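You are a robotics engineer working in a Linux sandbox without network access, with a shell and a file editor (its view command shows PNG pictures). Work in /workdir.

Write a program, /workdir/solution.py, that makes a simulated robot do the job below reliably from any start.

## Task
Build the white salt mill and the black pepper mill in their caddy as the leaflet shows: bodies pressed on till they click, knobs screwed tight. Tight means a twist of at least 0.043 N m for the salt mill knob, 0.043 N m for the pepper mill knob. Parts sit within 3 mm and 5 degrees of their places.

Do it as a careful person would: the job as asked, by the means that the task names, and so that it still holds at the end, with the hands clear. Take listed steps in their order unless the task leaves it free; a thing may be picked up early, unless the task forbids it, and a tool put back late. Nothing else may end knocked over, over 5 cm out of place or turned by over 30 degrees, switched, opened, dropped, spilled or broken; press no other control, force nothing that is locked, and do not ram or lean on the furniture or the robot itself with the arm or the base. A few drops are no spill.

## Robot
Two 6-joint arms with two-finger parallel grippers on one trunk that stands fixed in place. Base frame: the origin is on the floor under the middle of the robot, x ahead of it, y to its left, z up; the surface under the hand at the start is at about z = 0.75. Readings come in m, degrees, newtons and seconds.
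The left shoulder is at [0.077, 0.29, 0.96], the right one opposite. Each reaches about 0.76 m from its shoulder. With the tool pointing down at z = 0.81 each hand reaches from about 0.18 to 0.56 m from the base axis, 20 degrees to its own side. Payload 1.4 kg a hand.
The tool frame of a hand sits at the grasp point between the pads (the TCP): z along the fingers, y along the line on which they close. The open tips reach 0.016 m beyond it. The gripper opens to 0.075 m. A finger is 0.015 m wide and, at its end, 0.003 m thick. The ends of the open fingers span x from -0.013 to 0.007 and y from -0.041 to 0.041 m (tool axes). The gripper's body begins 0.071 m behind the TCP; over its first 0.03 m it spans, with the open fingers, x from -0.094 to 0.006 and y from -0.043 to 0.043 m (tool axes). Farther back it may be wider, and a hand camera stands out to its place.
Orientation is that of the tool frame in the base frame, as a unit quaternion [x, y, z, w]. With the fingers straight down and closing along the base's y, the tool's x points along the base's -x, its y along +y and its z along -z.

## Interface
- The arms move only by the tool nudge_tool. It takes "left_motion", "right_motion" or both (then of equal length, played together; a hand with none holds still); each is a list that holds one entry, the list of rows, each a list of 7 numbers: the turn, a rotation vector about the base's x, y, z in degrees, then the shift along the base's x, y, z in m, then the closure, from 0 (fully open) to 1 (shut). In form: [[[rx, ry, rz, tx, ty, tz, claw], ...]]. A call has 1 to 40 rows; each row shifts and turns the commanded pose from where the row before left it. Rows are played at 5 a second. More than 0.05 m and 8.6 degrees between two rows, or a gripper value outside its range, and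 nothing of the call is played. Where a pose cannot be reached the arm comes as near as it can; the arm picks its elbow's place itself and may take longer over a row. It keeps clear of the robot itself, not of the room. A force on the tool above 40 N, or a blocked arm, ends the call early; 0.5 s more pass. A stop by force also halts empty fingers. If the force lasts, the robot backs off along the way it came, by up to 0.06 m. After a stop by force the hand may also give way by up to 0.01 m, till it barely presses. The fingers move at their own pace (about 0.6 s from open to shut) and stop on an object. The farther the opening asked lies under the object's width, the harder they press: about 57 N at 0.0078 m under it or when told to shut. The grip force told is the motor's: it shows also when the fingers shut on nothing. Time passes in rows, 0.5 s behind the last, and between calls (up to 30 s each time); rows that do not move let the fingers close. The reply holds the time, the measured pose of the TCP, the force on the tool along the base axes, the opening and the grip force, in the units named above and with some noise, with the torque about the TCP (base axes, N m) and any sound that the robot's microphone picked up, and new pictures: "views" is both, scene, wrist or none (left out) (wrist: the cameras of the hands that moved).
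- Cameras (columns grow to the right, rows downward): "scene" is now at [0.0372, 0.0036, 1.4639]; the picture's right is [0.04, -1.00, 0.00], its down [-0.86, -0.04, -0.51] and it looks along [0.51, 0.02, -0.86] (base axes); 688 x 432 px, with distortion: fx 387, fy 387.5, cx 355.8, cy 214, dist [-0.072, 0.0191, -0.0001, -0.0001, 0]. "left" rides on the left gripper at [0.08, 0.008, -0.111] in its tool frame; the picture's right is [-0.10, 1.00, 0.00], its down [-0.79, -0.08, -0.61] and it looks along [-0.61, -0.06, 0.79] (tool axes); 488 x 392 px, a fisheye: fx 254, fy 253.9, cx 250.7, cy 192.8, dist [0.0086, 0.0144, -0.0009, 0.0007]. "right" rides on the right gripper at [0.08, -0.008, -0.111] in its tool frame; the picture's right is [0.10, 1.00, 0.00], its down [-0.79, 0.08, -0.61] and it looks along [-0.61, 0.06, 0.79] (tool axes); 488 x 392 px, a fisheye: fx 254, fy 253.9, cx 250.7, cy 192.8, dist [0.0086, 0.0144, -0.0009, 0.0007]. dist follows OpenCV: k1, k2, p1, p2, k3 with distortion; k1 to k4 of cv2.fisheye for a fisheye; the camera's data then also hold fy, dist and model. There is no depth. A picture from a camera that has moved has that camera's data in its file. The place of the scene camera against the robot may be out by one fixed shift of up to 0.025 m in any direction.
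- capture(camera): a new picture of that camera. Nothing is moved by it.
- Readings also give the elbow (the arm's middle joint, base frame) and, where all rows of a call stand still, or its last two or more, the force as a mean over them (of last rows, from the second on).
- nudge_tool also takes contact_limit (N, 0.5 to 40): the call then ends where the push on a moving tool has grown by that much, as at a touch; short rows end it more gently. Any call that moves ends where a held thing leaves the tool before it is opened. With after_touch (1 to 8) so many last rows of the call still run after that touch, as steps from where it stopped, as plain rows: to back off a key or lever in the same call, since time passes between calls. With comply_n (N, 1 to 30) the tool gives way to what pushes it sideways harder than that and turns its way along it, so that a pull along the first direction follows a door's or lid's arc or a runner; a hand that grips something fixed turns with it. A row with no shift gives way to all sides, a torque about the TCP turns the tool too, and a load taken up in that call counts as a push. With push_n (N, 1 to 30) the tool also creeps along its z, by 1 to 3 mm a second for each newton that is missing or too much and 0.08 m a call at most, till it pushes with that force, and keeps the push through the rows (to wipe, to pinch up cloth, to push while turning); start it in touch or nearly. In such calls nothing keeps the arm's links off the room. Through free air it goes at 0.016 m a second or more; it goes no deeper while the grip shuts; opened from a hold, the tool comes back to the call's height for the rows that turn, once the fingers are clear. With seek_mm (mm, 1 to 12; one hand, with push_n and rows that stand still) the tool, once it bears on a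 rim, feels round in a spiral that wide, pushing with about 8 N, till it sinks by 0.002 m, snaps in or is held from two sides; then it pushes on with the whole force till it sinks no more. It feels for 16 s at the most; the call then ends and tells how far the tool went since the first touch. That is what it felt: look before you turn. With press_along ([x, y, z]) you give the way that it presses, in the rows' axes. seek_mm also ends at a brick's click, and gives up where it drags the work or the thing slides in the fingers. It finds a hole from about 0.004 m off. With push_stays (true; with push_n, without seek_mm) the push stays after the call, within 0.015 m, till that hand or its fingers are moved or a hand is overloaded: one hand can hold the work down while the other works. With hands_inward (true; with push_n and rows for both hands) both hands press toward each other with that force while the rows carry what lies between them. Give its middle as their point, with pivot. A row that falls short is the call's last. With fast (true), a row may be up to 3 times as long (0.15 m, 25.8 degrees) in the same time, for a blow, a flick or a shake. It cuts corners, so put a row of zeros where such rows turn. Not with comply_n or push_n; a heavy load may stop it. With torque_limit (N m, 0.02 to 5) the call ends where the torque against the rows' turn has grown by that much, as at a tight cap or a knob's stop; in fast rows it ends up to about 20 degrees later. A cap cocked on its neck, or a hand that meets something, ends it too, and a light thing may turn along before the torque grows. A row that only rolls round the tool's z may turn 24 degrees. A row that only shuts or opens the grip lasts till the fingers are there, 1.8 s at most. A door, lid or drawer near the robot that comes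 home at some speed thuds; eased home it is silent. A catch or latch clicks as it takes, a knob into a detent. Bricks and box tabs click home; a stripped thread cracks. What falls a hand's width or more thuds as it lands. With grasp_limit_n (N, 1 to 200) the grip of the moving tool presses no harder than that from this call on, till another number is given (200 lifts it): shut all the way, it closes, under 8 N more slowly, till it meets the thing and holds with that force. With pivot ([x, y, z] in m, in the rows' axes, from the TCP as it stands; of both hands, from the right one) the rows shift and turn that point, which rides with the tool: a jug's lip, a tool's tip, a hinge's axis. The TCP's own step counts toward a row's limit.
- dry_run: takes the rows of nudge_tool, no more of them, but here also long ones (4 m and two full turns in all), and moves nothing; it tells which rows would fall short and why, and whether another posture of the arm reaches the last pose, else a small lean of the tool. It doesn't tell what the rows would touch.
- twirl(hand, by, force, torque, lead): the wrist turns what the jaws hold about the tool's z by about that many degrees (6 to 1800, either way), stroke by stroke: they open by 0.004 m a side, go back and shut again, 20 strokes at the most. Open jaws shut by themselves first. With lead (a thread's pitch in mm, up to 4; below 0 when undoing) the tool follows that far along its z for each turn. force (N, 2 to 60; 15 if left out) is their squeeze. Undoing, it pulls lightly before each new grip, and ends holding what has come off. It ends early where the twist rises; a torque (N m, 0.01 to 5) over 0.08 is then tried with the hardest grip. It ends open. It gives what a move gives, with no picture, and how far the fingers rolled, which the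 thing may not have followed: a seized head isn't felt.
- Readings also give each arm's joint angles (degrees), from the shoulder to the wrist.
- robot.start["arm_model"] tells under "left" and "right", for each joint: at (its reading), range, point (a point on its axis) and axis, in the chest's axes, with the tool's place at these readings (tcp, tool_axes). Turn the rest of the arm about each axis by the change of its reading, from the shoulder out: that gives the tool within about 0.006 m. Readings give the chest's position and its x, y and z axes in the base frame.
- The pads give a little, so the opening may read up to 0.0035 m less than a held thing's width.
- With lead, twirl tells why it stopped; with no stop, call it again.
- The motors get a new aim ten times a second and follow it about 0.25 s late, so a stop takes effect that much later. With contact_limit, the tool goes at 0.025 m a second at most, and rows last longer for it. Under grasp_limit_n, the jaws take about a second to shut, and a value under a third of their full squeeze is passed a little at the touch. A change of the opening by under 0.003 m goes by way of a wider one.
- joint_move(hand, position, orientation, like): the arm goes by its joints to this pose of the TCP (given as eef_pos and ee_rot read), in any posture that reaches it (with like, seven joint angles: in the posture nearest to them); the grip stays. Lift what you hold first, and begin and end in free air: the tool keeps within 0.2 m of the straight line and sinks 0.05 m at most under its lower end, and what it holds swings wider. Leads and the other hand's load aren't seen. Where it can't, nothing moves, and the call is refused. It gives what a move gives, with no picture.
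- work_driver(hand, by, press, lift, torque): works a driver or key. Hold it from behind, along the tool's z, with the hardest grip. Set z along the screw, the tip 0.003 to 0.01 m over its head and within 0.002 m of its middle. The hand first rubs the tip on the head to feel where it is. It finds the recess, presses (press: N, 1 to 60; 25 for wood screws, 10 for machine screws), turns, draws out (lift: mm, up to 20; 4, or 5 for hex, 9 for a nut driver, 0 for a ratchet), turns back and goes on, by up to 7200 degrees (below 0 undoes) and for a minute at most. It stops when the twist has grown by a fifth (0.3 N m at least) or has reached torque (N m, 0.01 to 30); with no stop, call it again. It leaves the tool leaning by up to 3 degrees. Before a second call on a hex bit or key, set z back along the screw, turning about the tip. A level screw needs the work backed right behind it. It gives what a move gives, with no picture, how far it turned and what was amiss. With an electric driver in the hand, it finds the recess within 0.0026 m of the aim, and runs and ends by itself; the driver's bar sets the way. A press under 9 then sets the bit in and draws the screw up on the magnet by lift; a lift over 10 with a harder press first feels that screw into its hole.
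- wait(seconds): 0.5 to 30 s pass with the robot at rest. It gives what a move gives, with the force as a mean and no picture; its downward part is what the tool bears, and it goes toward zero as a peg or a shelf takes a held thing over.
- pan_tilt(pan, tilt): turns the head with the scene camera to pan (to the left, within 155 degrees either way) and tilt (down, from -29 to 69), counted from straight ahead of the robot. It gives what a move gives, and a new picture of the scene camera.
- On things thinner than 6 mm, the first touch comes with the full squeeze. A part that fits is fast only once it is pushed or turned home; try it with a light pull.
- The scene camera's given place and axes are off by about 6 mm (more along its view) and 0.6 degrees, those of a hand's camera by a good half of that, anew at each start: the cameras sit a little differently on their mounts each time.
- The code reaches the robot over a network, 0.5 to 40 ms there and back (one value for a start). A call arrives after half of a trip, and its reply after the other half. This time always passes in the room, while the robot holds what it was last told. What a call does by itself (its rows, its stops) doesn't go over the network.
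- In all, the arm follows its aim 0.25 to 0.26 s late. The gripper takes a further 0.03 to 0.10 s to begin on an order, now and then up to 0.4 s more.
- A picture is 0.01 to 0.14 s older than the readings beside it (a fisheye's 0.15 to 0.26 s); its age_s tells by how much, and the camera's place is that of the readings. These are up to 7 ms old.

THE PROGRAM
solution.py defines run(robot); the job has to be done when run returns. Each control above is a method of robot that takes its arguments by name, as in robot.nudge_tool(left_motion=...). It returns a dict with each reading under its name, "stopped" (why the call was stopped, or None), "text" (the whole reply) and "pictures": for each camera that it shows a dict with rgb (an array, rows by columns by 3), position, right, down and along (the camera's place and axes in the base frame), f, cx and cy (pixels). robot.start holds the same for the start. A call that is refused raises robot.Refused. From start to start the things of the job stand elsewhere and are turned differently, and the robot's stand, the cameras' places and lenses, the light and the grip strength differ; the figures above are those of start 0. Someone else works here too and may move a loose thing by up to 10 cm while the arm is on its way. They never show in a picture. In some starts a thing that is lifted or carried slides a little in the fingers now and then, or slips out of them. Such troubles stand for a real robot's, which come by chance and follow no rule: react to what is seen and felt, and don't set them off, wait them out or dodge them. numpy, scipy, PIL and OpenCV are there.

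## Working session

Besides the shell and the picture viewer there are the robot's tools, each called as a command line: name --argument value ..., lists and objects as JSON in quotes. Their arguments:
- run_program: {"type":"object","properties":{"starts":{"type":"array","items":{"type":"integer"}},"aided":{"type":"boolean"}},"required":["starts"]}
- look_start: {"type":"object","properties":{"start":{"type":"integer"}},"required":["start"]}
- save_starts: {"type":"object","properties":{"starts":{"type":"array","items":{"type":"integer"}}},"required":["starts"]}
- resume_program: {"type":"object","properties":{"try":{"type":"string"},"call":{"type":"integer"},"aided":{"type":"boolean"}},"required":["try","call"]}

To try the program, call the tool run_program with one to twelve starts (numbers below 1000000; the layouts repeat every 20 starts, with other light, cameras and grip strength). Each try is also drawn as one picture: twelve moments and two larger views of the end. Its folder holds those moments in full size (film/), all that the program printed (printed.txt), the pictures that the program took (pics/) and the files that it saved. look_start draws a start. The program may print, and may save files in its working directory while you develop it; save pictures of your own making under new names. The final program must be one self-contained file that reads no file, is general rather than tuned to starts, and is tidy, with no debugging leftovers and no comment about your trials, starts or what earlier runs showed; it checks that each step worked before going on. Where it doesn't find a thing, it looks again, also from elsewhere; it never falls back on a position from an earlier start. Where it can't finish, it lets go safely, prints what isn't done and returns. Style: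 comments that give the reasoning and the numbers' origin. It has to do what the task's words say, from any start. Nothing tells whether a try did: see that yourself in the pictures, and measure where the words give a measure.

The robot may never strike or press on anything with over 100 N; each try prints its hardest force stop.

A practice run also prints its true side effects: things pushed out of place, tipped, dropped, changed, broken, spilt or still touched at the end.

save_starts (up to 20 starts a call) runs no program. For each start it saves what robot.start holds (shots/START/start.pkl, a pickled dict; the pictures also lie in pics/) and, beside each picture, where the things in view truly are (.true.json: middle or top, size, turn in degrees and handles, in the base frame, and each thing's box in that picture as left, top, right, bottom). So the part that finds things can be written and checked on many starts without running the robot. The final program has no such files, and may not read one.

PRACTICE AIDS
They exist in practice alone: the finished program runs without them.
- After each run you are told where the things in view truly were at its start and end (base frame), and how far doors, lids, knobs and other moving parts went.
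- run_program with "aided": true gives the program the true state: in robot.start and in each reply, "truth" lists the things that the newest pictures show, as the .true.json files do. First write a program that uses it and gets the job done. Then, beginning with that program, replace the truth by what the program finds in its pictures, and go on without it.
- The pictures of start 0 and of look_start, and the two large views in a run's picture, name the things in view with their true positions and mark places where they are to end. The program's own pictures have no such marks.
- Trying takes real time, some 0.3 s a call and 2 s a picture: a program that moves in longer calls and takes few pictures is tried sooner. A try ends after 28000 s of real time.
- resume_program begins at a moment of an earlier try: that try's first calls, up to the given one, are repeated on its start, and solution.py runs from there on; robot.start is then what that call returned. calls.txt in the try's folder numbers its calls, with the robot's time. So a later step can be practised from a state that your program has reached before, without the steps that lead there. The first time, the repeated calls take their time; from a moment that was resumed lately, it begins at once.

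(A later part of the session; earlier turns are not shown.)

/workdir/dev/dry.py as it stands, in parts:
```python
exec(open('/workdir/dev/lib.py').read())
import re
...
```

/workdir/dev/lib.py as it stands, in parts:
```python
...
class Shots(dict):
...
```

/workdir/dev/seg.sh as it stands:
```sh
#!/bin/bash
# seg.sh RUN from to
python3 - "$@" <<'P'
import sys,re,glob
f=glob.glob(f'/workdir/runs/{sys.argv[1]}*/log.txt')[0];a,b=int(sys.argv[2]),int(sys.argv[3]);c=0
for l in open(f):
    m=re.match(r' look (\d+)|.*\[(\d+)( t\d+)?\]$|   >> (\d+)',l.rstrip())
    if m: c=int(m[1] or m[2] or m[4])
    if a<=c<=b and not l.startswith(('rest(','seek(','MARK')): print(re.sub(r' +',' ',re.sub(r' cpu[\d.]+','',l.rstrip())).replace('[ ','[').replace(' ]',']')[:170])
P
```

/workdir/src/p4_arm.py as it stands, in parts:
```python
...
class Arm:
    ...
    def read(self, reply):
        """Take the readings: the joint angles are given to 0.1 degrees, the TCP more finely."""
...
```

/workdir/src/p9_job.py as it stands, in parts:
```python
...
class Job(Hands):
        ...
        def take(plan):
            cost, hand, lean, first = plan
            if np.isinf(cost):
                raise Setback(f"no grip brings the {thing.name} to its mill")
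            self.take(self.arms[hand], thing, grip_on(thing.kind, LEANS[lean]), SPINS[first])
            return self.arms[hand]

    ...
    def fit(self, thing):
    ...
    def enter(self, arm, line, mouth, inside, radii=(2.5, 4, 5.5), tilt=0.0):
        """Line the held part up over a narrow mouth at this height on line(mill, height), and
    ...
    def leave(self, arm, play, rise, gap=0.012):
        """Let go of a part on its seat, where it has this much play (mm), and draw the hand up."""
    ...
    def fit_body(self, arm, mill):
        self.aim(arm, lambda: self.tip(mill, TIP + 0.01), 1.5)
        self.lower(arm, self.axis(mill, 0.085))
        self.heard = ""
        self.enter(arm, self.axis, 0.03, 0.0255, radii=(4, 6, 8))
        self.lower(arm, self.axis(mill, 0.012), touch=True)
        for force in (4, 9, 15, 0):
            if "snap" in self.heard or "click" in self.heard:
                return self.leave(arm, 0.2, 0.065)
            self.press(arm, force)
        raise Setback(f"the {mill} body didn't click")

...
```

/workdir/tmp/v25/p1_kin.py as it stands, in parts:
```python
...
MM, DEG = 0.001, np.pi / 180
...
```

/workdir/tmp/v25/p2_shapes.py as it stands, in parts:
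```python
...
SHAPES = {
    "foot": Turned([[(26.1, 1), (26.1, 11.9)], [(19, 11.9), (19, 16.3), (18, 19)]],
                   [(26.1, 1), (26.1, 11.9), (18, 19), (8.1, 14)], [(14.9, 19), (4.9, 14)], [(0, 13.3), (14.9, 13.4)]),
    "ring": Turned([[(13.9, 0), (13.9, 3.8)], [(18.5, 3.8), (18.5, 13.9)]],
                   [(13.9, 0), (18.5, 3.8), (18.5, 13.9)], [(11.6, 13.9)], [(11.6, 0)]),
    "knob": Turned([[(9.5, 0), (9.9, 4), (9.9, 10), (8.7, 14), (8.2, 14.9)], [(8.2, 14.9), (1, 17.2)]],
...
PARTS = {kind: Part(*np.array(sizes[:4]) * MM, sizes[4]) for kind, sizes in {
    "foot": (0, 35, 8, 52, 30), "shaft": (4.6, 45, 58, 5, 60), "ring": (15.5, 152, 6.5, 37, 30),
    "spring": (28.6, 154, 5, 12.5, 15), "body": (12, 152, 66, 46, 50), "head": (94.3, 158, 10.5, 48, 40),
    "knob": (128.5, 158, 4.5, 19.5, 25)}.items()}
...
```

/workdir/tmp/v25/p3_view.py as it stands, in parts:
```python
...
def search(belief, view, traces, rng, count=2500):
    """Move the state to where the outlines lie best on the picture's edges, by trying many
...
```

run_program --starts '[141,143,144,153,131,132,136,135,155,156]' --aided true

```text
start 141: the program ran to its end; ended at 460 s after 162 calls; force stops 0; side effects: pepper mill body is still touched; picture: runs/028_start141/film.png
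truly, at the start (base frame, m): mill caddy middle [0.34, -0.107, 0.759], turned 167.0 degrees; salt mill foot middle [0.49, -0.027, 0.759], turned -98.0 degrees; salt grinder shaft middle [0.601, -0.163, 0.819], turned -107.0 degrees; salt grinder ring middle [0.37, 0.253, 0.757], turned -171.0 degrees; mill spring middle [0.383, -0.014, 0.758], turned -125.0 degrees; salt mill head middle [0.593, 0.054, 0.767], turned 131.0 degrees; pepper mill foot middle [0.363, -0.42, 0.759], turned -158.0 degrees; pepper grinder shaft middle [0.583, -0.22, 0.819], turned -107.0 degrees; pepper grinder ring middle [0.57, -0.051, 0.757], turned 27.0 degrees; mill spring middle [0.389, -0.212, 0.758], turned -160.0 degrees; pepper mill head middle [0.484, -0.355, 0.767], turned 155.0 degrees; salt mill body middle [0.475, 0.333, 0.794], turned -19.0 degrees; salt mill knob middle [0.66, 0.179, 0.758], turned -106.0 degrees; pepper mill body middle [0.486, -0.267, 0.794], turned -77.0 degrees; pepper mill knob middle [0.56, -0.397, 0.758], turned 15.0 degrees; shaft holder middle [0.592, -0.192, 0.756], turned -107.0 degrees
truly, at the end (base frame, m): mill caddy middle [0.34, -0.107, 0.759], turned 167.0 degrees; salt mill foot middle [0.49, -0.027, 0.759], turned -98.0 degrees; salt grinder shaft middle [0.601, -0.163, 0.819], turned -107.0 degrees; salt grinder ring middle [0.37, 0.253, 0.757], turned -171.0 degrees; mill spring middle [0.383, -0.014, 0.758], turned -125.0 degrees; salt mill head middle [0.593, 0.054, 0.767], turned 131.0 degrees; pepper mill foot middle [0.298, -0.101, 0.77], turned -100.0 degrees; pepper grinder shaft middle [0.298, -0.101, 0.832], turned -141.0 degrees; pepper grinder ring middle [0.299, -0.101, 0.783], turned -10.0 degrees; mill spring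 middle [0.389, -0.212, 0.758], turned -160.0 degrees; pepper mill head middle [0.484, -0.355, 0.767], turned 155.0 degrees; salt mill body middle [0.475, 0.333, 0.794], turned -19.0 degrees; salt mill knob middle [0.66, 0.179, 0.758], turned -106.0 degrees; pepper mill body middle [0.296, -0.102, 0.843], turned -38.0 degrees; pepper mill knob middle [0.56, -0.397, 0.758], turned 15.0 degrees; shaft holder middle [0.592, -0.192, 0.756], turned -107.0 degrees
FAILED 162 RuntimeError('trials done')

start 143: the program ran to its end; ended at 425 s after 159 calls; force stops 0; side effects: pepper mill body is still touched; picture: runs/028_start143/film.png
truly, at the start (base frame, m): mill caddy middle [0.553, -0.242, 0.759], turned -169.0 degrees; salt mill foot middle [0.557, 0.29, 0.759], turned 177.0 degrees; salt grinder shaft middle [0.488, -0.002, 0.819], turned -96.0 degrees; salt grinder ring middle [0.611, 0.176, 0.757], turned 111.0 degrees; mill spring middle [0.598, 0.08, 0.758], turned -75.0 degrees; salt mill head middle [0.372, 0.019, 0.767], turned 129.0 degrees; pepper mill foot middle [0.309, -0.133, 0.759], turned -108.0 degrees; pepper grinder shaft middle [0.482, -0.061, 0.819], turned -96.0 degrees; pepper grinder ring middle [0.395, -0.254, 0.757], turned -99.0 degrees; mill spring middle [0.507, -0.158, 0.758], turned -58.0 degrees; pepper mill head middle [0.407, 0.131, 0.767], turned 76.0 degrees; salt mill body middle [0.392, -0.08, 0.794], turned 176.0 degrees; salt mill knob middle [0.523, 0.161, 0.758], turned -135.0 degrees; pepper mill body middle [0.475, -0.371, 0.794], turned 23.0 degrees; pepper mill knob middle [0.562, -0.332, 0.758], turned -13.0 degrees; shaft holder middle [0.485, -0.032, 0.756], turned -96.0 degrees
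truly, at the end (base frame, m): mill caddy middle [0.554, -0.242, 0.759], turned -169.0 degrees; salt mill foot middle [0.557, 0.29, 0.759], turned 177.0 degrees; salt grinder shaft middle [0.488, -0.002, 0.819], turned -96.0 degrees; salt grinder ring middle [0.611, 0.176, 0.757], turned 111.0 degrees; mill spring middle [0.598, 0.08, 0.758], turned -75.0 degrees; salt mill head middle [0.372, 0.019, 0.767], turned 129.0 degrees; pepper mill foot middle [0.511, -0.254, 0.77], turned -142.0 degrees; pepper grinder shaft middle [0.511, -0.254, 0.832], turned -174.0 degrees; pepper grinder ring middle [0.51, -0.254, 0.783], turned 98.0 degrees; mill spring middle [0.507, -0.158, 0.758], turned -58.0 degrees; pepper mill head middle [0.407, 0.131, 0.767], turned 76.0 degrees; salt mill body middle [0.392, -0.08, 0.794], turned 176.0 degrees; salt mill knob middle [0.523, 0.161, 0.758], turned -135.0 degrees; pepper mill body middle [0.511, -0.254, 0.845], turned 38.0 degrees; pepper mill knob middle [0.562, -0.332, 0.758], turned -13.0 degrees; shaft holder middle [0.485, -0.032, 0.756], turned -96.0 degrees
FAILED 159 RuntimeError('trials done')

start 144: the program ran to its end; ended at 374 s after 147 calls; force stops 0; side effects: pepper mill body is still touched; picture: runs/028_start144/film.png
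truly, at the start (base frame, m): mill caddy middle [0.356, -0.012, 0.759], turned 177.0 degrees; salt mill foot middle [0.504, 0.216, 0.759], turned 128.0 degrees; salt grinder shaft middle [0.525, 0.117, 0.819], turned -87.0 degrees; salt grinder ring middle [0.695, 0.359, 0.757], turned -3.0 degrees; mill spring middle [0.425, 0.165, 0.758], turned 1.0 degrees; salt mill head middle [0.615, 0.033, 0.767], turned 9.0 degrees; pepper mill foot middle [0.384, -0.246, 0.759], turned -7.0 degrees; pepper grinder shaft middle [0.528, 0.057, 0.819], turned -87.0 degrees; pepper grinder ring middle [0.587, -0.246, 0.757], turned -12.0 degrees; mill spring middle [0.703, -0.303, 0.758], turned -147.0 degrees; pepper mill head middle [0.531, -0.154, 0.767], turned 16.0 degrees; salt mill body middle [0.516, 0.319, 0.794], turned -105.0 degrees; salt mill knob middle [0.405, 0.124, 0.758], turned -29.0 degrees; pepper mill body middle [0.53, -0.034, 0.794], turned 167.0 degrees; pepper mill knob middle [0.502, -0.241, 0.758], turned 51.0 degrees; juicer jug middle [0.504, -0.523, 0.78], turned -174.0 degrees
truly, at the end (base frame, m): mill caddy middle [0.356, -0.012, 0.759], turned 177.0 degrees; salt mill foot middle [0.504, 0.216, 0.759], turned 128.0 degrees; salt grinder shaft middle [0.525, 0.117, 0.819], turned -87.0 degrees; salt grinder ring middle [0.695, 0.359, 0.757], turned -3.0 degrees; mill spring middle [0.425, 0.165, 0.758], turned 1.0 degrees; salt mill head middle [0.615, 0.033, 0.767], turned 9.0 degrees; pepper mill foot middle [0.313, -0.014, 0.77], turned 32.0 degrees; pepper grinder shaft middle [0.313, -0.015, 0.832], turned -79.0 degrees; pepper grinder ring middle [0.312, -0.015, 0.783], turned 32.0 degrees; mill spring middle [0.703, -0.303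, 0.758], turned -147.0 degrees; pepper mill head middle [0.531, -0.154, 0.767], turned 16.0 degrees; salt mill body middle [0.516, 0.319, 0.794], turned -105.0 degrees; salt mill knob middle [0.405, 0.124, 0.758], turned -29.0 degrees; pepper mill body middle [0.311, -0.016, 0.842], turned -178.0 degrees; pepper mill knob middle [0.502, -0.241, 0.758], turned 51.0 degrees; shaft holder middle [0.527, 0.087, 0.756], turned -87.0 degrees
FAILED 147 RuntimeError('trials done')

start 153: the program ran to its end; ended at 424 s after 165 calls; force stops 0; side effects: pepper mill body is still touched; picture: runs/028_start153/film.png
truly, at the start (base frame, m): mill caddy middle [0.532, 0.145, 0.759], turned -102.0 degrees; salt mill foot middle [0.432, 0.372, 0.759], turned 4.0 degrees; salt grinder shaft middle [0.635, 0.048, 0.819], turned -90.0 degrees; salt grinder ring middle [0.338, 0.244, 0.757], turned 49.0 degrees; mill spring middle [0.593, 0.263, 0.758], turned 106.0 degrees; salt mill head middle [0.659, 0.284, 0.767], turned -3.0 degrees; pepper mill foot middle [0.528, -0.005, 0.759], turned 70.0 degrees; pepper grinder shaft middle [0.635, -0.012, 0.819], turned -90.0 degrees; pepper grinder ring middle [0.529, -0.169, 0.757], turned 36.0 degrees; mill spring middle [0.525, -0.335, 0.758], turned 147.0 degrees; pepper mill head middle [0.66, 0.164, 0.767], turned 120.0 degrees; salt mill body middle [0.345, 0.12, 0.794], turned -121.0 degrees; salt mill knob middle [0.427, 0.034, 0.758], turned 88.0 degrees; pepper mill body middle [0.607, -0.188, 0.794], turned -51.0 degrees; pepper mill knob middle [0.419, -0.082, 0.758], turned -71.0 degrees; juicer jug middle [0.554, -0.523, 0.78], turned -174.0 degrees
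truly, at the end (base frame, m): mill caddy middle [0.532, 0.145, 0.759], turned -102.0 degrees; salt mill foot middle [0.432, 0.372, 0.759], turned 4.0 degrees; salt grinder shaft middle [0.635, 0.048, 0.819], turned -90.0 degrees; salt grinder ring middle [0.338, 0.244, 0.757], turned 49.0 degrees; mill spring middle [0.593, 0.263, 0.758], turned 106.0 degrees; salt mill head middle [0.659, 0.284, 0.767], turned -3.0 degrees; pepper mill foot middle [0.526, 0.102, 0.77], turned 108.0 degrees; pepper grinder shaft middle [0.526, 0.101, 0.832], turned -76.0 degrees; pepper grinder ring middle [0.526, 0.101, 0.783], turned 53.0 degrees; mill spring middle [0.525, -0.335, 0.758], turned 147.0 degrees; pepper mill head middle [0.66, 0.164, 0.767], turned 120.0 degrees; salt mill body middle [0.345, 0.12, 0.794], turned -121.0 degrees; salt mill knob middle [0.427, 0.034, 0.758], turned 88.0 degrees; pepper mill body middle [0.528, 0.102, 0.844], turned -29.0 degrees; pepper mill knob middle [0.419, -0.082, 0.758], turned -71.0 degrees; shaft holder middle [0.635, 0.018, 0.756], turned -90.0 degrees
FAILED 165 RuntimeError('trials done')

start 131: the program ran to its end; ended at 493 s after 187 calls; force stops 0; side effects: pepper mill body is still touched; picture: runs/028_start131/film.png
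truly, at the start (base frame, m): mill caddy middle [0.435, -0.03, 0.759], turned 172.0 degrees; salt mill foot middle [0.287, 0.044, 0.759], turned -16.0 degrees; salt grinder shaft middle [0.611, -0.062, 0.819], turned -77.0 degrees; salt grinder ring middle [0.592, 0.193, 0.757], turned -172.0 degrees; mill spring middle [0.532, 0.169, 0.758], turned -141.0 degrees; salt mill head middle [0.516, 0.304, 0.767], turned -90.0 degrees; pepper mill foot middle [0.34, -0.276, 0.759], turned -112.0 degrees; pepper grinder shaft middle [0.624, -0.121, 0.819], turned -77.0 degrees; pepper grinder ring middle [0.467, -0.153, 0.757], turned 105.0 degrees; mill spring middle [0.412, -0.165, 0.758], turned -91.0 degrees; pepper mill head middle [0.627, -0.346, 0.767], turned 117.0 degrees; salt mill body middle [0.438, 0.074, 0.794], turned 22.0 degrees; salt mill knob middle [0.638, -0.005, 0.758], turned 105.0 degrees; pepper mill body middle [0.426, -0.386, 0.794], turned 172.0 degrees; pepper mill knob middle [0.564, -0.242, 0.758], turned -29.0 degrees; juicer jug middle [0.504, -0.623, 0.78], turned -174.0 degrees
truly, at the end (base frame, m): mill caddy middle [0.435, -0.03, 0.759], turned 172.0 degrees; salt mill foot middle [0.287, 0.044, 0.759], turned -16.0 degrees; salt grinder shaft middle [0.611, -0.062, 0.819], turned -77.0 degrees; salt grinder ring middle [0.592, 0.193, 0.757], turned -172.0 degrees; mill spring middle [0.532, 0.169, 0.758], turned -141.0 degrees; salt mill head middle [0.516, 0.304, 0.767], turned -90.0 degrees; pepper mill foot middle [0.393, -0.028, 0.77], turned -79.0 degrees; pepper grinder shaft middle [0.393, -0.028, 0.832], turned -93.0 degrees; pepper grinder ring middle [0.393, -0.028, 0.783], turned -110.0 degrees; mill spring middle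 [0.412, -0.165, 0.758], turned -91.0 degrees; pepper mill head middle [0.627, -0.346, 0.767], turned 117.0 degrees; salt mill body middle [0.438, 0.074, 0.794], turned 22.0 degrees; salt mill knob middle [0.638, -0.005, 0.758], turned 105.0 degrees; pepper mill body middle [0.39, -0.03, 0.843], turned -134.0 degrees; pepper mill knob middle [0.564, -0.242, 0.758], turned -29.0 degrees; shaft holder middle [0.617, -0.092, 0.756], turned -77.0 degrees
FAILED 187 RuntimeError('trials done')

start 132: the program ran to its end; ended at 468 s after 173 calls; force stops 0; side effects: pepper mill body is still touched; pepper mill body does not stay where it was left; picture: runs/028_start132/film.png
truly, at the start (base frame, m): mill caddy middle [0.489, 0.025, 0.759], turned -90.0 degrees; salt mill foot middle [0.682, 0.375, 0.759], turned -22.0 degrees; salt grinder shaft middle [0.574, 0.079, 0.819], turned -81.0 degrees; salt grinder ring middle [0.465, 0.452, 0.757], turned -142.0 degrees; mill spring middle [0.526, 0.242, 0.758], turned 17.0 degrees; salt mill head middle [0.588, 0.196, 0.767], turned -77.0 degrees; pepper mill foot middle [0.418, -0.3, 0.759], turned 61.0 degrees; pepper grinder shaft middle [0.584, 0.019, 0.819], turned -81.0 degrees; pepper grinder ring middle [0.508, -0.121, 0.757], turned 156.0 degrees; mill spring middle [0.497, -0.247, 0.758], turned -167.0 degrees; pepper mill head middle [0.418, -0.13, 0.767], turned -83.0 degrees; salt mill body middle [0.358, -0.008, 0.794], turned -145.0 degrees; salt mill knob middle [0.518, 0.17, 0.758], turned 157.0 degrees; pepper mill body middle [0.337, -0.197, 0.794], turned -3.0 degrees; pepper mill knob middle [0.584, -0.09, 0.758], turned -112.0 degrees; shaft holder middle [0.579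, 0.049, 0.756], turned -81.0 degrees
truly, at the end (base frame, m): mill caddy middle [0.489, 0.025, 0.759], turned -90.0 degrees; salt mill foot middle [0.682, 0.375, 0.759], turned -22.0 degrees; salt grinder shaft middle [0.574, 0.079, 0.819], turned -81.0 degrees; salt grinder ring middle [0.465, 0.452, 0.757], turned -142.0 degrees; mill spring middle [0.526, 0.242, 0.758], turned 17.0 degrees; salt mill head middle [0.588, 0.196, 0.767], turned -77.0 degrees; pepper mill foot middle [0.493, -0.019, 0.77], turned 100.0 degrees; pepper grinder shaft middle [0.493, -0.019, 0.832], turned -83.0 degrees; pepper grinder ring middle [0.494, -0.019, 0.783], turned 131.0 degrees; mill spring middle [0.497, -0.247, 0.758], turned -167.0 degrees; pepper mill head middle [0.418, -0.13, 0.767], turned -83.0 degrees; salt mill body middle [0.358, -0.008, 0.794], turned -145.0 degrees; salt mill knob middle [0.518, 0.17, 0.758], turned 157.0 degrees; pepper mill body middle [0.491, -0.02, 0.84], turned -15.0 degrees; pepper mill knob middle [0.584, -0.09, 0.758], turned -112.0 degrees; shaft holder middle [0.578, 0.049, 0.756], turned -82.0 degrees
FAILED 173 RuntimeError('trials done')

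start 136: the program ran to its end; ended at 401 s after 158 calls; force stops 0; side effects: pepper mill body is still touched; picture: runs/028_start136/film.png
truly, at the start (base frame, m): mill caddy middle [0.519, 0.077, 0.759], turned -82.0 degrees; salt mill foot middle [0.4, 0.388, 0.759], turned -119.0 degrees; salt grinder shaft middle [0.622, 0.177, 0.819], turned -86.0 degrees; salt grinder ring middle [0.525, 0.294, 0.757], turned -58.0 degrees; mill spring middle [0.465, 0.243, 0.758], turned -110.0 degrees; salt mill head middle [0.532, -0.107, 0.767], turned -28.0 degrees; pepper mill foot middle [0.395, -0.266, 0.759], turned 152.0 degrees; pepper grinder shaft middle [0.626, 0.117, 0.819], turned -86.0 degrees; pepper grinder ring middle [0.408, 0.094, 0.757], turned -91.0 degrees; mill spring middle [0.458, -0.053, 0.758], turned 96.0 degrees; pepper mill head middle [0.617, 0.001, 0.767], turned -102.0 degrees; salt mill body middle [0.388, 0.204, 0.794], turned -59.0 degrees; salt mill knob middle [0.652, 0.232, 0.758], turned -14.0 degrees; pepper mill body middle [0.337, 0.004, 0.794], turned -107.0 degrees; pepper mill knob middle [0.324, -0.114, 0.758], turned 13.0 degrees; shaft holder middle [0.624, 0.147, 0.756], turned -86.0 degrees
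truly, at the end (base frame, m): mill caddy middle [0.519, 0.077, 0.759], turned -82.0 degrees; salt mill foot middle [0.4, 0.388, 0.759], turned -119.0 degrees; salt grinder shaft middle [0.622, 0.177, 0.819], turned -86.0 degrees; salt grinder ring middle [0.525, 0.294, 0.757], turned -58.0 degrees; mill spring middle [0.465, 0.243, 0.758], turned -110.0 degrees; salt mill head middle [0.532, -0.107, 0.767], turned -28.0 degrees; pepper mill foot middle [0.528, 0.036, 0.77], turned 178.0 degrees; pepper grinder shaft middle [0.528, 0.036, 0.832], turned -124.0 degrees; pepper grinder ring middle [0.527, 0.036, 0.783], turned -33.0 degrees; mill spring middle [0.458, -0.053, 0.758], turned 96.0 degrees; pepper mill head middle [0.617, 0.001, 0.767], turned -102.0 degrees; salt mill body middle [0.388, 0.204, 0.794], turned -59.0 degrees; salt mill knob middle [0.652, 0.232, 0.758], turned -14.0 degrees; pepper mill body middle [0.528, 0.036, 0.843], turned -93.0 degrees; pepper mill knob middle [0.324, -0.114, 0.758], turned 13.0 degrees; shaft holder middle [0.624, 0.147, 0.756], turned -87.0 degrees
FAILED 158 RuntimeError('trials done')

start 135: the program ran to its end; ended at 448 s after 166 calls; force stops 0; side effects: pepper mill body is still touched; picture: runs/028_start135/film.png
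truly, at the start (base frame, m): mill caddy middle [0.352, 0.057, 0.759], turned 97.0 degrees; salt mill foot middle [0.558, 0.27, 0.759], turned 132.0 degrees; salt grinder shaft middle [0.625, 0.085, 0.819], turned -84.0 degrees; salt grinder ring middle [0.464, 0.113, 0.757], turned 2.0 degrees; mill spring middle [0.509, 0.12, 0.758], turned 161.0 degrees; salt mill head middle [0.556, 0.381, 0.767], turned 67.0 degrees; pepper mill foot middle [0.475, -0.172, 0.759], turned -79.0 degrees; pepper grinder shaft middle [0.631, 0.026, 0.819], turned -84.0 degrees; pepper grinder ring middle [0.546, -0.001, 0.757], turned -179.0 degrees; pepper mill head middle [0.683, -0.066, 0.767], turned -115.0 degrees; salt mill body middle [0.465, 0.363, 0.794], turned 123.0 degrees; salt mill knob middle [0.459, 0.428, 0.758], turned 106.0 degrees; pepper mill body middle [0.593, -0.173, 0.794], turned -134.0 degrees; pepper mill knob middle [0.489, 0.062, 0.758], turned 18.0 degrees; shaft holder middle [0.628, 0.055, 0.756], turned -84.0 degrees; pulp sweep middle [0.622, -0.356, 0.757], turned -40.0 degrees
truly, at the end (base frame, m): mill caddy middle [0.352, 0.057, 0.759], turned 97.0 degrees; salt mill foot middle [0.558, 0.27, 0.759], turned 132.0 degrees; salt grinder shaft middle [0.625, 0.085, 0.819], turned -85.0 degrees; salt grinder ring middle [0.464, 0.113, 0.757], turned 2.0 degrees; mill spring middle [0.509, 0.12, 0.758], turned 161.0 degrees; salt mill head middle [0.556, 0.381, 0.767], turned 67.0 degrees; pepper mill foot middle [0.343, 0.099, 0.77], turned -41.0 degrees; pepper grinder shaft middle [0.343, 0.099, 0.832], turned -39.0 degrees; pepper grinder ring middle [0.343, 0.098, 0.783], turned -160.0 degrees; mill spring middle [0.684, -0.198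, 0.758], turned -21.0 degrees; pepper mill head middle [0.683, -0.066, 0.767], turned -115.0 degrees; salt mill body middle [0.465, 0.363, 0.794], turned 123.0 degrees; salt mill knob middle [0.459, 0.428, 0.758], turned 106.0 degrees; pepper mill body middle [0.342, 0.097, 0.842], turned -96.0 degrees; pepper mill knob middle [0.489, 0.062, 0.758], turned 18.0 degrees; shaft holder middle [0.627, 0.055, 0.756], turned -85.0 degrees
FAILED 166 RuntimeError('trials done')

start 155: the program ran to its end; ended at 439 s after 170 calls; force stops 0; side effects: pepper mill body is still touched; picture: runs/028_start155/film.png
truly, at the start (base frame, m): mill caddy middle [0.352, 0.057, 0.759], turned 97.0 degrees; salt mill foot middle [0.558, 0.27, 0.759], turned 132.0 degrees; salt grinder shaft middle [0.625, 0.085, 0.819], turned -84.0 degrees; salt grinder ring middle [0.464, 0.113, 0.757], turned 2.0 degrees; mill spring middle [0.509, 0.12, 0.758], turned 161.0 degrees; salt mill head middle [0.556, 0.381, 0.767], turned 67.0 degrees; pepper mill foot middle [0.475, -0.172, 0.759], turned -79.0 degrees; pepper grinder shaft middle [0.631, 0.026, 0.819], turned -84.0 degrees; pepper grinder ring middle [0.546, -0.001, 0.757], turned -179.0 degrees; pepper mill head middle [0.683, -0.066, 0.767], turned -115.0 degrees; salt mill body middle [0.465, 0.363, 0.794], turned 123.0 degrees; salt mill knob middle [0.459, 0.428, 0.758], turned 106.0 degrees; pepper mill body middle [0.593, -0.173, 0.794], turned -134.0 degrees; pepper mill knob middle [0.489, 0.062, 0.758], turned 18.0 degrees; juicer jug middle [0.554, -0.473, 0.78], turned -174.0 degrees; shaft holder middle [0.628, 0.055, 0.756], turned -84.0 degrees
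truly, at the end (base frame, m): mill caddy middle [0.352, 0.057, 0.759], turned 97.0 degrees; salt mill foot middle [0.558, 0.27, 0.759], turned 132.0 degrees; salt grinder shaft middle [0.625, 0.085, 0.819], turned -84.0 degrees; salt grinder ring middle [0.464, 0.113, 0.757], turned 2.0 degrees; mill spring middle [0.509, 0.12, 0.758], turned 161.0 degrees; salt mill head middle [0.556, 0.381, 0.767], turned 67.0 degrees; pepper mill foot middle [0.343, 0.099, 0.77], turned -36.0 degrees; pepper grinder shaft middle [0.343, 0.099, 0.832], turned -25.0 degrees; pepper grinder ring middle [0.342, 0.098, 0.783], turned 24.0 degrees; mill spring middle [0.684, -0.198, 0.758], turned -21.0 degrees; pepper mill head middle [0.683, -0.066, 0.767], turned -115.0 degrees; salt mill body middle [0.465, 0.363, 0.794], turned 123.0 degrees; salt mill knob middle [0.459, 0.428, 0.758], turned 106.0 degrees; pepper mill body middle [0.342, 0.098, 0.843], turned -97.0 degrees; pepper mill knob middle [0.489, 0.062, 0.758], turned 18.0 degrees; shaft holder middle [0.628, 0.055, 0.756], turned -85.0 degrees
FAILED 170 RuntimeError('trials done')

start 156: the program ran to its end; ended at 423 s after 159 calls; force stops 0; side effects: pepper mill body is still touched; picture: runs/028_start156/film.png
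truly, at the start (base frame, m): mill caddy middle [0.519, 0.077, 0.759], turned -82.0 degrees; salt mill foot middle [0.4, 0.388, 0.759], turned -119.0 degrees; salt grinder shaft middle [0.622, 0.177, 0.819], turned -86.0 degrees; salt grinder ring middle [0.525, 0.294, 0.757], turned -58.0 degrees; mill spring middle [0.465, 0.243, 0.758], turned -110.0 degrees; salt mill head middle [0.532, -0.107, 0.767], turned -28.0 degrees; pepper mill foot middle [0.395, -0.266, 0.759], turned 152.0 degrees; pepper grinder shaft middle [0.626, 0.117, 0.819], turned -86.0 degrees; pepper grinder ring middle [0.408, 0.094, 0.757], turned -91.0 degrees; mill spring middle [0.458, -0.053, 0.758], turned 96.0 degrees; pepper mill head middle [0.617, 0.001, 0.767], turned -102.0 degrees; salt mill body middle [0.388, 0.204, 0.794], turned -59.0 degrees; salt mill knob middle [0.652, 0.232, 0.758], turned -14.0 degrees; pepper mill body middle [0.337, 0.004, 0.794], turned -107.0 degrees; pepper mill knob middle [0.324, -0.114, 0.758], turned 13.0 degrees; juicer jug middle [0.504, -0.473, 0.78], turned -174.0 degrees
truly, at the end (base frame, m): mill caddy middle [0.519, 0.077, 0.759], turned -82.0 degrees; salt mill foot middle [0.4, 0.388, 0.759], turned -119.0 degrees; salt grinder shaft middle [0.622, 0.177, 0.819], turned -87.0 degrees; salt grinder ring middle [0.525, 0.294, 0.757], turned -58.0 degrees; mill spring middle [0.465, 0.243, 0.758], turned -110.0 degrees; salt mill head middle [0.532, -0.107, 0.767], turned -28.0 degrees; pepper mill foot middle [0.528, 0.035, 0.77], turned -178.0 degrees; pepper grinder shaft middle [0.527, 0.035, 0.832], turned -120.0 degrees; pepper grinder ring middle [0.527, 0.036, 0.783], turned -31.0 degrees; mill spring middle [0.458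, -0.053, 0.758], turned 96.0 degrees; pepper mill head middle [0.617, 0.001, 0.767], turned -102.0 degrees; salt mill body middle [0.388, 0.204, 0.794], turned -59.0 degrees; salt mill knob middle [0.652, 0.232, 0.758], turned -14.0 degrees; pepper mill body middle [0.527, 0.036, 0.846], turned -92.0 degrees; pepper mill knob middle [0.324, -0.114, 0.758], turned 13.0 degrees; shaft holder middle [0.624, 0.147, 0.756], turned -86.0 degrees
FAILED 159 RuntimeError('trials done')
```

```bash
cd /workdir; cat runs/028_*/log.txt | grep TRIAL | awk '{k=$3" "; r=($5=="in")?$4:"OUT"; c[k r]++} END{for(i in c) print i,c[i]}' | sort; grep -h "SETBACK\|SWAP\|MOVED" runs/028_*/log.txt | cut -c1-150 | head -20; grep -h TRIAL runs/028_*/log.txt | grep -v "ring t [012] " | sed 's/\. / /g; s/\.\]/]/g; s/  */ /g; s/\[ /[/g' | cut -c1-140; echo; grep -h "TRIAL.*OUT" runs/028_*/log.txt | sed 's/\. / /g; s/\.\]/]/g; s/  */ /g; s/\[ /[/g; s/caddy.*//' | sort -k3,3 | cut -c1-140
```

```text
0.0 0 11
0.0 1 7
0.0 2 2
0.0 3 4
0.0 OUT 16
2.5 0 9
2.5 1 10
2.5 2 5
2.5 3 1
2.5 OUT 15
4.0 0 9
4.0 1 15
4.0 2 2
4.0 3 3
4.0 OUT 11
   MOVED pepper foot 47 48 [493. -18. 770.] [492. -19. 773.] tilt 0 6
   MOVED pepper foot 48 49 [492. -19. 773.] [493. -19. 770.] tilt 6 0
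   MOVED pepper ring 59 60 [342. 101. 785.] [342. 101. 783.] tilt 5 0
   MOVED pepper foot 22 23 [ 297. -102.  774.] [ 297. -102.  770.] tilt 1 0
   MOVED pepper ring 102 103 [ 296. -103.  783.] [ 298. -104.  788.] tilt 0 20
   MOVED pepper ring 103 104 [ 298. -104.  788.] [ 297. -103.  783.] tilt 20 0
  SWAP pepper foot
   MOVED pepper foot 25 26 [526. 103. 774.] [526. 103. 770.] tilt 1 0
   MOVED pepper shaft 147 148 [528. 103. 832.] [525. 100. 833.] tilt 0 2
TRIAL 2 2.5 2 in [2 3 29] [2 2 29] [-1 -1 21] ring t 4 caddy [0.489, 0.025, 0.759]
TRIAL 1 4.0 3 in [-4 -0 29] [-3 -1 29] [-2 -2 28] [-2 -2 21] ring t 4 caddy [0.352, 0.057, 0.759]
TRIAL 1 0.0 0 in [-1 0 23] ring t 20 caddy [0.34, -0.107, 0.759]
TRIAL 0 4.0 1 in [-2 1 29] [-2 -0 24] ring t 3 caddy [0.356, -0.012, 0.759]
TRIAL 0 2.5 2 in [-4 1 29] [-3 -0 29] [-1 0 23] ring t 3 caddy [0.356, -0.012, 0.759]
TRIAL 2 0.0 3 in [3 -1 29] [2 -1 29] [3 -3 29] [-1 -1 24] ring t 3 caddy [0.356, -0.012, 0.759]
TRIAL 2 2.5 1 in [3 0 29] [-0 -1 24] ring t 4 caddy [0.356, -0.012, 0.759]
TRIAL 3 2.5 1 in [-2 -0 29] [-1 -2 20] ring t 3 caddy [0.532, 0.145, 0.759]

TRIAL 0 0.0 3 OUT [-1 3 29] [-2 3 29] [-4 1 29] [-4 -2 29] ring t 0 
TRIAL 0 0.0 3 OUT [-2 1 29] [-2 -0 29] [-3 -1 29] [-7 -3 29] ring t 1 
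TRIAL 0 0.0 3 OUT [-4 -1 29] [-3 -2 29] [-3 -3 29] [-3 -3 29] ring t 0 
TRIAL 0 0.0 3 OUT [-4 -2 29] [-3 -5 29] [-3 -7 29] [-3 -6 29] ring t 0 
TRIAL 1 0.0 3 OUT [-1 -4 29] [-1 -4 29] [-1 -7 29] [-2 -8 29] ring t 0 
TRIAL 1 0.0 3 OUT [-3 -1 29] [-2 -2 29] [-3 -3 29] [-3 -4 29] ring t 0 
TRIAL 1 0.0 3 OUT [-6 -0 29] [-5 -0 29] [-6 -2 29] [-7 -4 29] ring t 0 
TRIAL 2 0.0 3 OUT [-2 -3 29] [-4 -4 29] [-5 -7 29] [-4 -3 29] ring t 0 
TRIAL 2 0.0 3 OUT [-5 -3 29] [-4 -5 29] [-4 -3 29] [-3 -2 29] ring t 0 
TRIAL 2 0.0 3 OUT [-5 0 29] [-5 1 29] [-6 0 29] [-3 1 29] ring t 0 
TRIAL 2 0.0 3 OUT [-6 -2 30] [-6 -3 29] [-5 -3 29] [-7 -6 29] ring t 0 
TRIAL 2 0.0 3 OUT [2 -3 29] [2 -4 29] [1 -3 29] [2 -6 29] ring t 0 
TRIAL 2 0.0 3 OUT [2 2 29] [1 3 29] [-1 2 29] [1 3 29] ring t 1 
TRIAL 3 0.0 3 OUT [-2 -3 29] [-1 -5 29] [-2 -5 29] [-2 -7 29] ring t 0 
TRIAL 3 0.0 3 OUT [-3 -0 29] [-2 -2 29] [-3 -2 29] [-4 -7 29] ring t 0 
TRIAL 3 0.0 3 OUT [-4 -1 29] [-3 -0 29] [-3 -1 29] [-5 0 29] ring t 1 
TRIAL 0 2.5 3 OUT [-0 -4 29] [-1 -5 29] [-1 -4 29] [-3 -9 29] ring t 1 
TRIAL 0 2.5 3 OUT [-4 -2 29] [-4 -1 29] [-3 -3 29] [-3 -3 29] ring t 0 
TRIAL 0 2.5 3 OUT [-5 -5 29] [-4 -5 29] [-4 -5 29] [-4 -6 29] ring t 0 
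TRIAL 0 2.5 3 OUT [4 2 29] [3 0 29] [3 -0 29] [-0 -3 27] ring t 0 
TRIAL 1 2.5 3 OUT [-0 3 29] [-1 3 29] [-1 3 29] [-1 2 29] ring t 0 
TRIAL 1 2.5 3 OUT [-2 -4 29] [-2 -4 29] [-1 -5 29] [-1 -5 29] ring t 0 
TRIAL 1 2.5 3 OUT [-5 -2 29] [-4 -3 29] [-4 -3 29] [-3 -5 29] ring t 0 
TRIAL 1 2.5 3 OUT [-5 0 29] [-5 -0 29] [-6 -0 29] [-5 -0 29] ring t 0 
TRIAL 2 2.5 3 OUT [-0 -3 29] [-1 -4 29] [-1 -6 29] [1 -7 29] ring t 0 
TRIAL 2 2.5 3 OUT [-3 -2 29] [-4 -3 29] [-4 -2 29] [-4 -3 29] ring t 0 
TRIAL 2 2.5 3 OUT [-3 1 29] [-3 1 29] [-4 -2 29] [-4 -3 29] ring t 0 
TRIAL 2 2.5 3 OUT [-4 -3 30] [-4 -3 29] [-4 -3 29] [-3 -4 29] ring t 0 
TRIAL 2 2.5 3 OUT [-5 -0 29] [-5 0 29] [-4 0 29] [-4 0 29] ring t 0 
TRIAL 3 2.5 3 OUT [-1 -3 29] [-1 -4 29] [1 -6 29] [0 -7 29] ring t 0 
TRIAL 3 2.5 3 OUT [-7 -4 29] [-6 -3 29] [-6 -3 29] [-5 -3 29] ring t 0 
TRIAL 0 4.0 3 OUT [-2 -2 29] [-2 -3 29] [-2 -2 29] [-2 -2 29] ring t 0 
TRIAL 0 4.0 3 OUT [2 1 29] [2 1 29] [2 -0 29] [-0 -3 26] ring t 0 
TRIAL 1 4.0 3 OUT [-3 -3 29] [-2 -3 29] [-2 -3 29] [-2 -4 29] ring t 0 
TRIAL 1 4.0 3 OUT [-3 1 29] [-4 -0 29] [-3 -0 29] [-2 -1 29] ring t 0 
TRIAL 1 4.0 3 OUT [-6 0 29] [-5 0 29] [-5 0 29] [-5 -1 29] ring t 0 
TRIAL 2 4.0 3 OUT [-1 -3 29] [-3 -3 29] [-3 -4 29] [-4 -3 29] ring t 0 
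TRIAL 2 4.0 3 OUT [-2 -6 29] [-2 -5 29] [-1 -6 29] [-1 -5 29] ring t 0 
TRIAL 2 4.0 3 OUT [-4 -2 30] [-4 -1 29] [-3 -2 29] [-4 -3 29] ring t 0 
TRIAL 2 4.0 3 OUT [-4 1 29] [-6 1 29] [-5 1 29] [-5 0 29] ring t 1 
TRIAL 3 4.0 3 OUT [-3 -2 29] [-2 -3 29] [-2 -3 29] [-2 -4 29] ring t 0 
TRIAL 3 4.0 3 OUT [-5 -1 29] [-4 -1 29] [-5 -0 29] [-4 -1 29] ring t 0 
```

```bash
cd /workdir && python3 - <<'E'
s=open('src/p9_job.py').read()
s=s.replace("self.enter(arm, self.axis, 0.03, 0.0255, radii=(4, 6, 8))","self.enter(arm, self.axis, 0.03, 0.0265, radii=(5, 7.5, 10), tilt=4 * DEG)")
open('src/p9_job.py','w').write(s)
E
grep -l "slipped\|left the tool" runs/*/log.txt runs/*/printed.txt 2>/dev/null; grep -h "slipped\|left the tool\|thud" runs/*/log.txt | cut -c1-160; echo; for d in runs/02[2-8]*; do n=$(grep -c "^take(" $d/log.txt 2>/dev/null); s=$(grep SLIDE $d/log.txt 2>/dev/null | python3 -c "
import sys,re
n=0
for l in sys.stdin:
    v=[float(x) for x in re.search(r'\[(.*?)\]',l)[1].split()]
    n+=sum(x*x for x in v)>9
print(n)"); echo -n "${d#runs/}:$n/$s "; done
```

```text
runs/020_start7/log.txt
runs/024_start132/log.txt
runs/024_start138/log.txt
runs/024_start139/log.txt
runs/024_start132/printed.txt
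runs/024_start138/printed.txt
runs/024_start139/printed.txt
   >> 378 None ['heard: thud']
   >> 442 None ['heard: thud']
   >> 121 stopped in row 9 (left hand): the held thing left the tool; the commanded pose is now the measured one ['heard: thud', 'stopped in row 9 (left hand): 
   >> 245 stopped in row 8 (right hand): the held thing left the tool; the commanded pose is now the measured one ['stopped in row 8 (right hand): the held thin
SETBACK 245 Trying to fit the pepper head: the pepper head slipped out of the fingers.
   >> 684 stopped in row 8 (right hand): the held thing left the tool; the commanded pose is now the measured one ['stopped in row 8 (right hand): the held thin
SETBACK 684 Trying to tighten the salt knob: stopped in row 8 (right hand): the held thing left the tool; the commanded pose is now the measured one.
   >> 289 stopped in row 8 (right hand): the held thing left the tool; the commanded pose is now the measured one ['stopped in row 8 (right hand): the held thin
SETBACK 289 Trying to fit the salt head: the salt head slipped out of the fingers.
   >> 489 stopped in row 2 (left hand): the held thing left the tool; the commanded pose is now the measured one ['stopped in row 2 (left hand): the held thing 
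SETBACK 489 Trying to screw down the pepper knob: stopped in row 2 (left hand): the held thing left the tool; the commanded pose is now the measured one.

022_start110:0/0 022_start111:0/0 022_start112:0/0 022_start113:0/0 022_start114:0/0 022_start115:0/0 022_start116:0/0 022_start117:0/0 022_start118:0/0 022_start119:0/0 023_start100:0/0 024_start128:17/0 024_start129:15/0 024_start130:14/0 024_start131:16/1 024_start132:15/0 024_start133:16/2 024_start134:15/2 024_start135:16/0 024_start136:15/0 024_start137:14/1 024_start138:18/2 024_start139:15/1 025_start140:15/0 025_start141:16/4 025_start142:14/0 025_start143:21/0 025_start144:14/0 025_start145:14/0 025_start146:14/0 025_start147:15/0 025_start149:15/1 025_start153:7/0 025_start155:15/2 025_start156:14/0 026_start141:0/0 026_start143:0/0 027_start144:1/0 028_start131:4/0 028_start132:4/0 028_start135:4/1 028_start136:4/0 028_start141:4/0 028_start143:4/0 028_start144:4/0 028_start153:4/2 028_start155:4/0 028_start156:4/0 
```

```bash
cd /workdir && dev/seg.sh 024_start132 240 256; echo; dev/seg.sh 024_start139 284 300; echo; dev/seg.sh 024_start138 484 496; grep -B6 -A3 "left the tool" runs/020_start7/log.txt | cut -c1-170
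```

```text
 look 241 r [-0.2 -0.5 -0.1] [-0. 0. -0.] lag0.2 w69.9 phe:76 | pepper head err [-10.5 2.5 0.] tilt 0/0.0
 look 242 r [1.5 0.3 1.2] [0.1 -0.3 0.] lag-0.2 w69.9 phe:74 | pepper head err [-10.5 2.5 0.] tilt 0/0.0
 steer 1 [0.8 0.2 -0.] [-0.4 -0.3 -0.]
 >> 245 stopped in row 8 (right hand): the held thing left the tool; the commanded pose is now the measured one ['stopped in row 8 (right hand): the held thing left the t
SETBACK 245 Trying to fit the pepper head: the pepper head slipped out of the fingers.
withdraw() [245 t636]
let_go(right) [245 t636]
 look 247 r [-0.2 0.2 -0.7] [0. 0.1 0.] lag0.8 w28.2
overview() [250 t646]
 found pepper head [403.4 -129.2 750.]
 audit ['caddy', 'holder', 'salt knob', 'pepper knob'] missing []
fit(pepper head) [251 t647]
fetch(pepper head) [251 t647]
take(right pepper head) [251 t647]
surround right pepper head lean 25 yaw -8 [251]
 look 252 r [-0.3 -0.1 -0.6] [-0.1 0.1 0.1] lag0.2 w70.2 phe:77 | pepper head err [-9.7 3.4 0.] tilt 0/0.0
 look 253 r [0.3 -0.5 -0.] [-0. -0. -0.1] lag0.3 w70.2 phe:77 | pepper head err [-9.6 3.4 0.] tilt 0/0.0
 steer 1 [-1. -0.2 -0.1] [-0.2 0.3 -0.1]
 look 256 r [0.1 -0.2 -0.2] [0. 0. -0.1] lag0.2 w46.3 phe:86 | pepper head err [-10.2 3.1 0.] tilt 0/0.9 inhand [-10.3 -1.7 13.1]
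carry(right) [256 t662]

 look 284 r [-0.5 0.1 -0.3] [-0. 0. 0.] lag0.9 w46.2 phe:63 | pepper head err [5.2 1.8 0.1] tilt 0/1.1 inhand [5.6 -0.4 5.4]
carry(right) [284 t714]
 look 285 r [1.1 -1.5 0.5] [0. -0.1 -0.2] lag0.6 w46.2 phe:62 | pepper head err [3.8 1.9 0.1] tilt 1/0.2 inhand [3.9 2.8 7.1] rel [1. 0. 156.5]
enter(right) [285 t720]
 look 286 r [0.4 -0.5 -0.3] [-0. -0. -0.] lag0.8 w46.2 phe:66 | pepper head err [4.5 1.2 0.5] tilt 1/0.3 inhand [3.9 3.7 7.7] rel [0. 0. 146.5]
 steer 3 [0.1 -0.3 1.2] [-0.3 0.1 -0.4]
nod(right) [289 t726]
 look 290 r [0.7 -0.9 -0.2] [-0.1 -0.1 -0.1] lag-0.1 w46.2 phe:65 | pepper head err [4.7 1.8 0.2] tilt 1/1.4 inhand [4.3 3.6 7.1] rel [-1. -2. 131.5]
 look 291 r [0.3 -0.1 -0.] [0. -0. -0.] lag0.8 w46.2 sfo:35 psh:28 phe:65 | pepper head err [4.7 2.4 0.3] tilt 2/1.2 inhand [4.5 3.5 6.6] rel [2. 1. 120.5]
 steer 0 [-0.7 0.6 -0.9] [-0.1 0.1 0.3]
 look 293 r [-0. 1.1 1.2] [0.1 -0.3 0.3] lag0.6 w46.2 phe:68 | pepper head err [4.7 2.2 0.7] tilt 2/1.4 inhand [5.4 1.8 6.3] rel [3. 2. 120.5]
 MOVED pepper shaft 293 294 [545. -2. 832.] [541. -5. 832.] tilt 2 3
 steer 4 [-2. -0.5 -1.] [-0.2 -0. 1.3]
 look 299 r [0.4 0.1 0.4] [0.1 -0.1 -0.1] lag0.4 w46.2 phe:64 | pepper head err [5. 2.2 0.3] tilt 2/1.5 inhand [5.6 -0.1 5.6] rel [2. 0. 120.5]
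 MOVED pepper shaft 299 300 [545. -3. 832.] [542. -6. 832.] tilt 1 3
 steer 4 [-1.1 -1.1 -2.2] [0.1 0.3 1.4]

 look 485 r [-0.1 -0.4 0.] [0. 0.1 -0.2] lag0.1 w28.7 pkn:68 | pepper knob err [-0.8 1.9 0.1] tilt 0/0.0 rel [0. -1. 132.9]
 steer 1 [-0.8 -0.7 -0.] [-0.2 0.3 1.]
 yaws knob 177 z902 t0 shaft -150 z832 t0 head -47 z872 t0 body 55 z817 t0 foot 178 z770 t0
let_go(right) [488 t1335]
 look 490 r [-0.2 -0.5 -0.] [0. 0.1 -0.1] lag0.2 w29.0 pkn:66 | pepper knob err [0. 1.3 -0.2] tilt 0/0.0 rel [-1. 0. 132.9]
 steer 0 [0.4 0. 1.] [0.1 -0. 0.]
 yaws knob -4 z902 t0 shaft -166 z832 t0 head -63 z872 t0 body 54 z817 t0 foot 177 z770 t0
let_go(right) [492 t1351]
 look 494 r [-0.1 -0.5 -0.2] [-0. 0.1 -0.1] lag0.5 w28.6 pkn:65 | pepper knob err [-0.2 2.1 0.4] tilt 0/0.0 rel [-1. -1. 131.9]
 steer 0 [0.7 -0.1 0.1] [0.2 0.2 -0.1]
 yaws knob 175 z901 t0 shaft -177 z832 t0 head -74 z872 t0 body 53 z817 t0 foot 176 z770 t0
let_go(right) [496 t1366]
rest(right) [112 t271]
 look 114 l [ 0.8 -0.6  0.7] [-0.  -0.1  0. ] lag0.2 w35.0 cpu0.3 ssp:81 | salt spring err [-1.4 -0.2  0. ] tilt 0/0.0
 look 115 l [-0.3 -0.1  0. ] [0.1 0.1 0. ] lag0.1 w35.0 cpu0.2 ssp:78 | salt spring err [-1.4 -0.2  0. ] tilt 0/0.0
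  steer 3 [-0.2  0.6  0.5] [ 2.5 -0.5 -0.4]
 look 120 l [ 0.6 -0.4 -0.7] [ 0.  -0.1  0. ] lag-0.0 w11.7 cpu0.3 ssp:80 | salt spring err [-0.4  0.2 -1. ] tilt 0/0.3 inhand [-1.6 -0.6 12.8]
carry(left) [120 t293]
   >> 121 stopped in row 9 (left hand): the held thing left the tool; the commanded pose is now the measured one ['heard: thud', 'stopped in row 9 (left hand): the held t
 look 121 l [-0.9 -0.8  0.1] [-0.1  0.1 -0.2] lag-0.2 w1.1 cpu0.6  | salt spring err [ -56.6 -180.4  182. ] tilt 0/0.2 inhand [-246.8   -6.1  108.2]
enter(left) [121 t296]
 look 122 l [0.4 0.1 0.4] [-0.  -0.1  0. ] lag0.8 w1.1 cpu0.3  | salt spring err [ -44.2 -184.5  164.2] tilt 0/1.3 inhand [-240.6    9.3   90.8]
```

```bash
cd /workdir && cat > dev/leaves.py <<'E'
exec(open('/workdir/dev/lib.py').read())
import collections
D=collections.defaultdict(list)
for f in sorted(glob.glob('/workdir/runs/02[45]*/log.txt')):
    S=Shots(f.split('/')[-2]);name=None;lv=False
    for l in open(f):
        if l.startswith('fit('): name=l[4:l.index(')')]
        if l.startswith('leave('): lv=True
        if lv and l.startswith(' look'):
            lv=False;sh=S[int(l.split()[1])];D[name].append(round(100*sh['sup'].get(name,-.01)))
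for k,v in D.items(): print(k,sorted(v))
E
python3 dev/leaves.py
```

```text
salt foot [80, 81, 81, 82, 82, 83, 83, 83, 83, 83, 83, 84, 84, 85, 85, 85, 85, 86, 86, 87, 88, 89, 91, 92]
pepper foot [61, 63, 63, 66, 72, 72, 73, 74, 75, 75, 75, 75, 75, 76, 76, 76, 76, 77, 77, 77, 80, 80, 83]
salt shaft [68, 71, 73, 74, 74, 77, 78, 78, 79, 79, 79, 80, 80, 81, 81, 83, 83, 84, 85, 85, 86, 87, 87]
pepper shaft [67, 70, 72, 73, 73, 75, 75, 77, 77, 77, 78, 79, 80, 80, 81, 81, 81, 82, 84, 84, 86, 90, 91]
salt ring [-1, 83, 85, 86, 86, 88, 88, 89, 90, 90, 90, 91, 91, 91, 91, 92, 92, 92, 93, 93, 93, 95, 97]
pepper ring [-1, 85, 85, 87, 88, 88, 90, 90, 90, 91, 91, 91, 91, 92, 92, 93, 93, 94, 94, 96, 96, 98, 99]
salt spring [-1, -1, -1, 55, 68, 73, 73, 73, 77, 77, 78, 80, 80, 80, 81, 81, 82, 83, 87, 87, 90, 90, 97]
pepper spring [-1, 70, 74, 74, 75, 75, 76, 77, 79, 79, 81, 82, 85, 85, 86, 86, 86, 87, 88, 89, 90, 90, 91]
salt body [71, 75, 77, 77, 77, 78, 78, 78, 79, 79, 80, 81, 81, 82, 82, 82, 82, 84, 85, 85, 85, 85, 87]
pepper body [68, 68, 73, 74, 74, 75, 75, 76, 76, 76, 77, 77, 77, 78, 79, 79, 79, 80, 81, 81, 81, 82, 84]
salt head [47, 50, 62, 67, 67, 68, 68, 68, 69, 71, 72, 72, 72, 72, 73, 73, 75, 79, 80, 81, 81, 82, 88]
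pepper head [65, 68, 70, 72, 73, 74, 76, 77, 77, 79, 79, 80, 81, 81, 82, 83, 83, 84, 84, 84, 85, 85, 86]
salt knob [61, 61, 62, 68, 70, 73, 74, 74, 76, 76, 77, 78, 79, 79, 82, 83, 85, 86, 87, 87, 87, 90, 94]
pepper knob [67, 68, 69, 71, 71, 71, 72, 73, 74, 75, 75, 76, 76, 77, 77, 78, 78, 79, 79, 79, 79, 79, 81]
```

```bash
cd /workdir && cat > dev/slides2.py <<'E'
# true change of the held part's place in the tool frame between looks
exec(open('/workdir/dev/lib.py').read())
np.set_printoptions(precision=0)
for d in sorted(glob.glob('/workdir/runs/02[458]*')):
    S=Shots(d.split('/')[-1]);last=None;out=[];n=0
    for c,sh in S.items():
        h=sh['held'];u=sh['truth'].get(h)
        if not u or u['call']!=c: last=None;continue
        p,R=sh['things'][h];k=SHAPES[h.split()[1]]
        z=(u['centre']-sh['tool'][0])@R[:,2]*1000
        if last and last[0]==h:
            n+=1
            if abs(z-last[1])>3.5: out.append('%d %s %.0f (look %d)'%(c,h,z-last[1],n))
        else:
            n=0;e=((p+R[:,2]*k.height/2)-sh['tool'][0])@R[:,2]*1000
            z0=(k.height/2-PARTS[h.split()[1]].grip)*1000-14
            if abs(z-z0)>7: out.append('%d %s %.0f (lift)'%(c,h,z-z0))
        last=h,z
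    if out: print(d[-12:],'; '.join(out))
E
python3 dev/slides2.py | cut -c1-330
```

```text
024_start131 247 pepper body 4 (look 1)
024_start133 223 pepper head 7 (lift)
024_start138 110 salt ring -4 (look 1); 125 salt ring -4 (look 14)
025_start141 167 pepper body -8 (lift)
025_start146 180 pepper body -10 (lift)
025_start155 102 salt ring -4 (look 1)
028_start131 66 pepper ring -4 (look 1)
```

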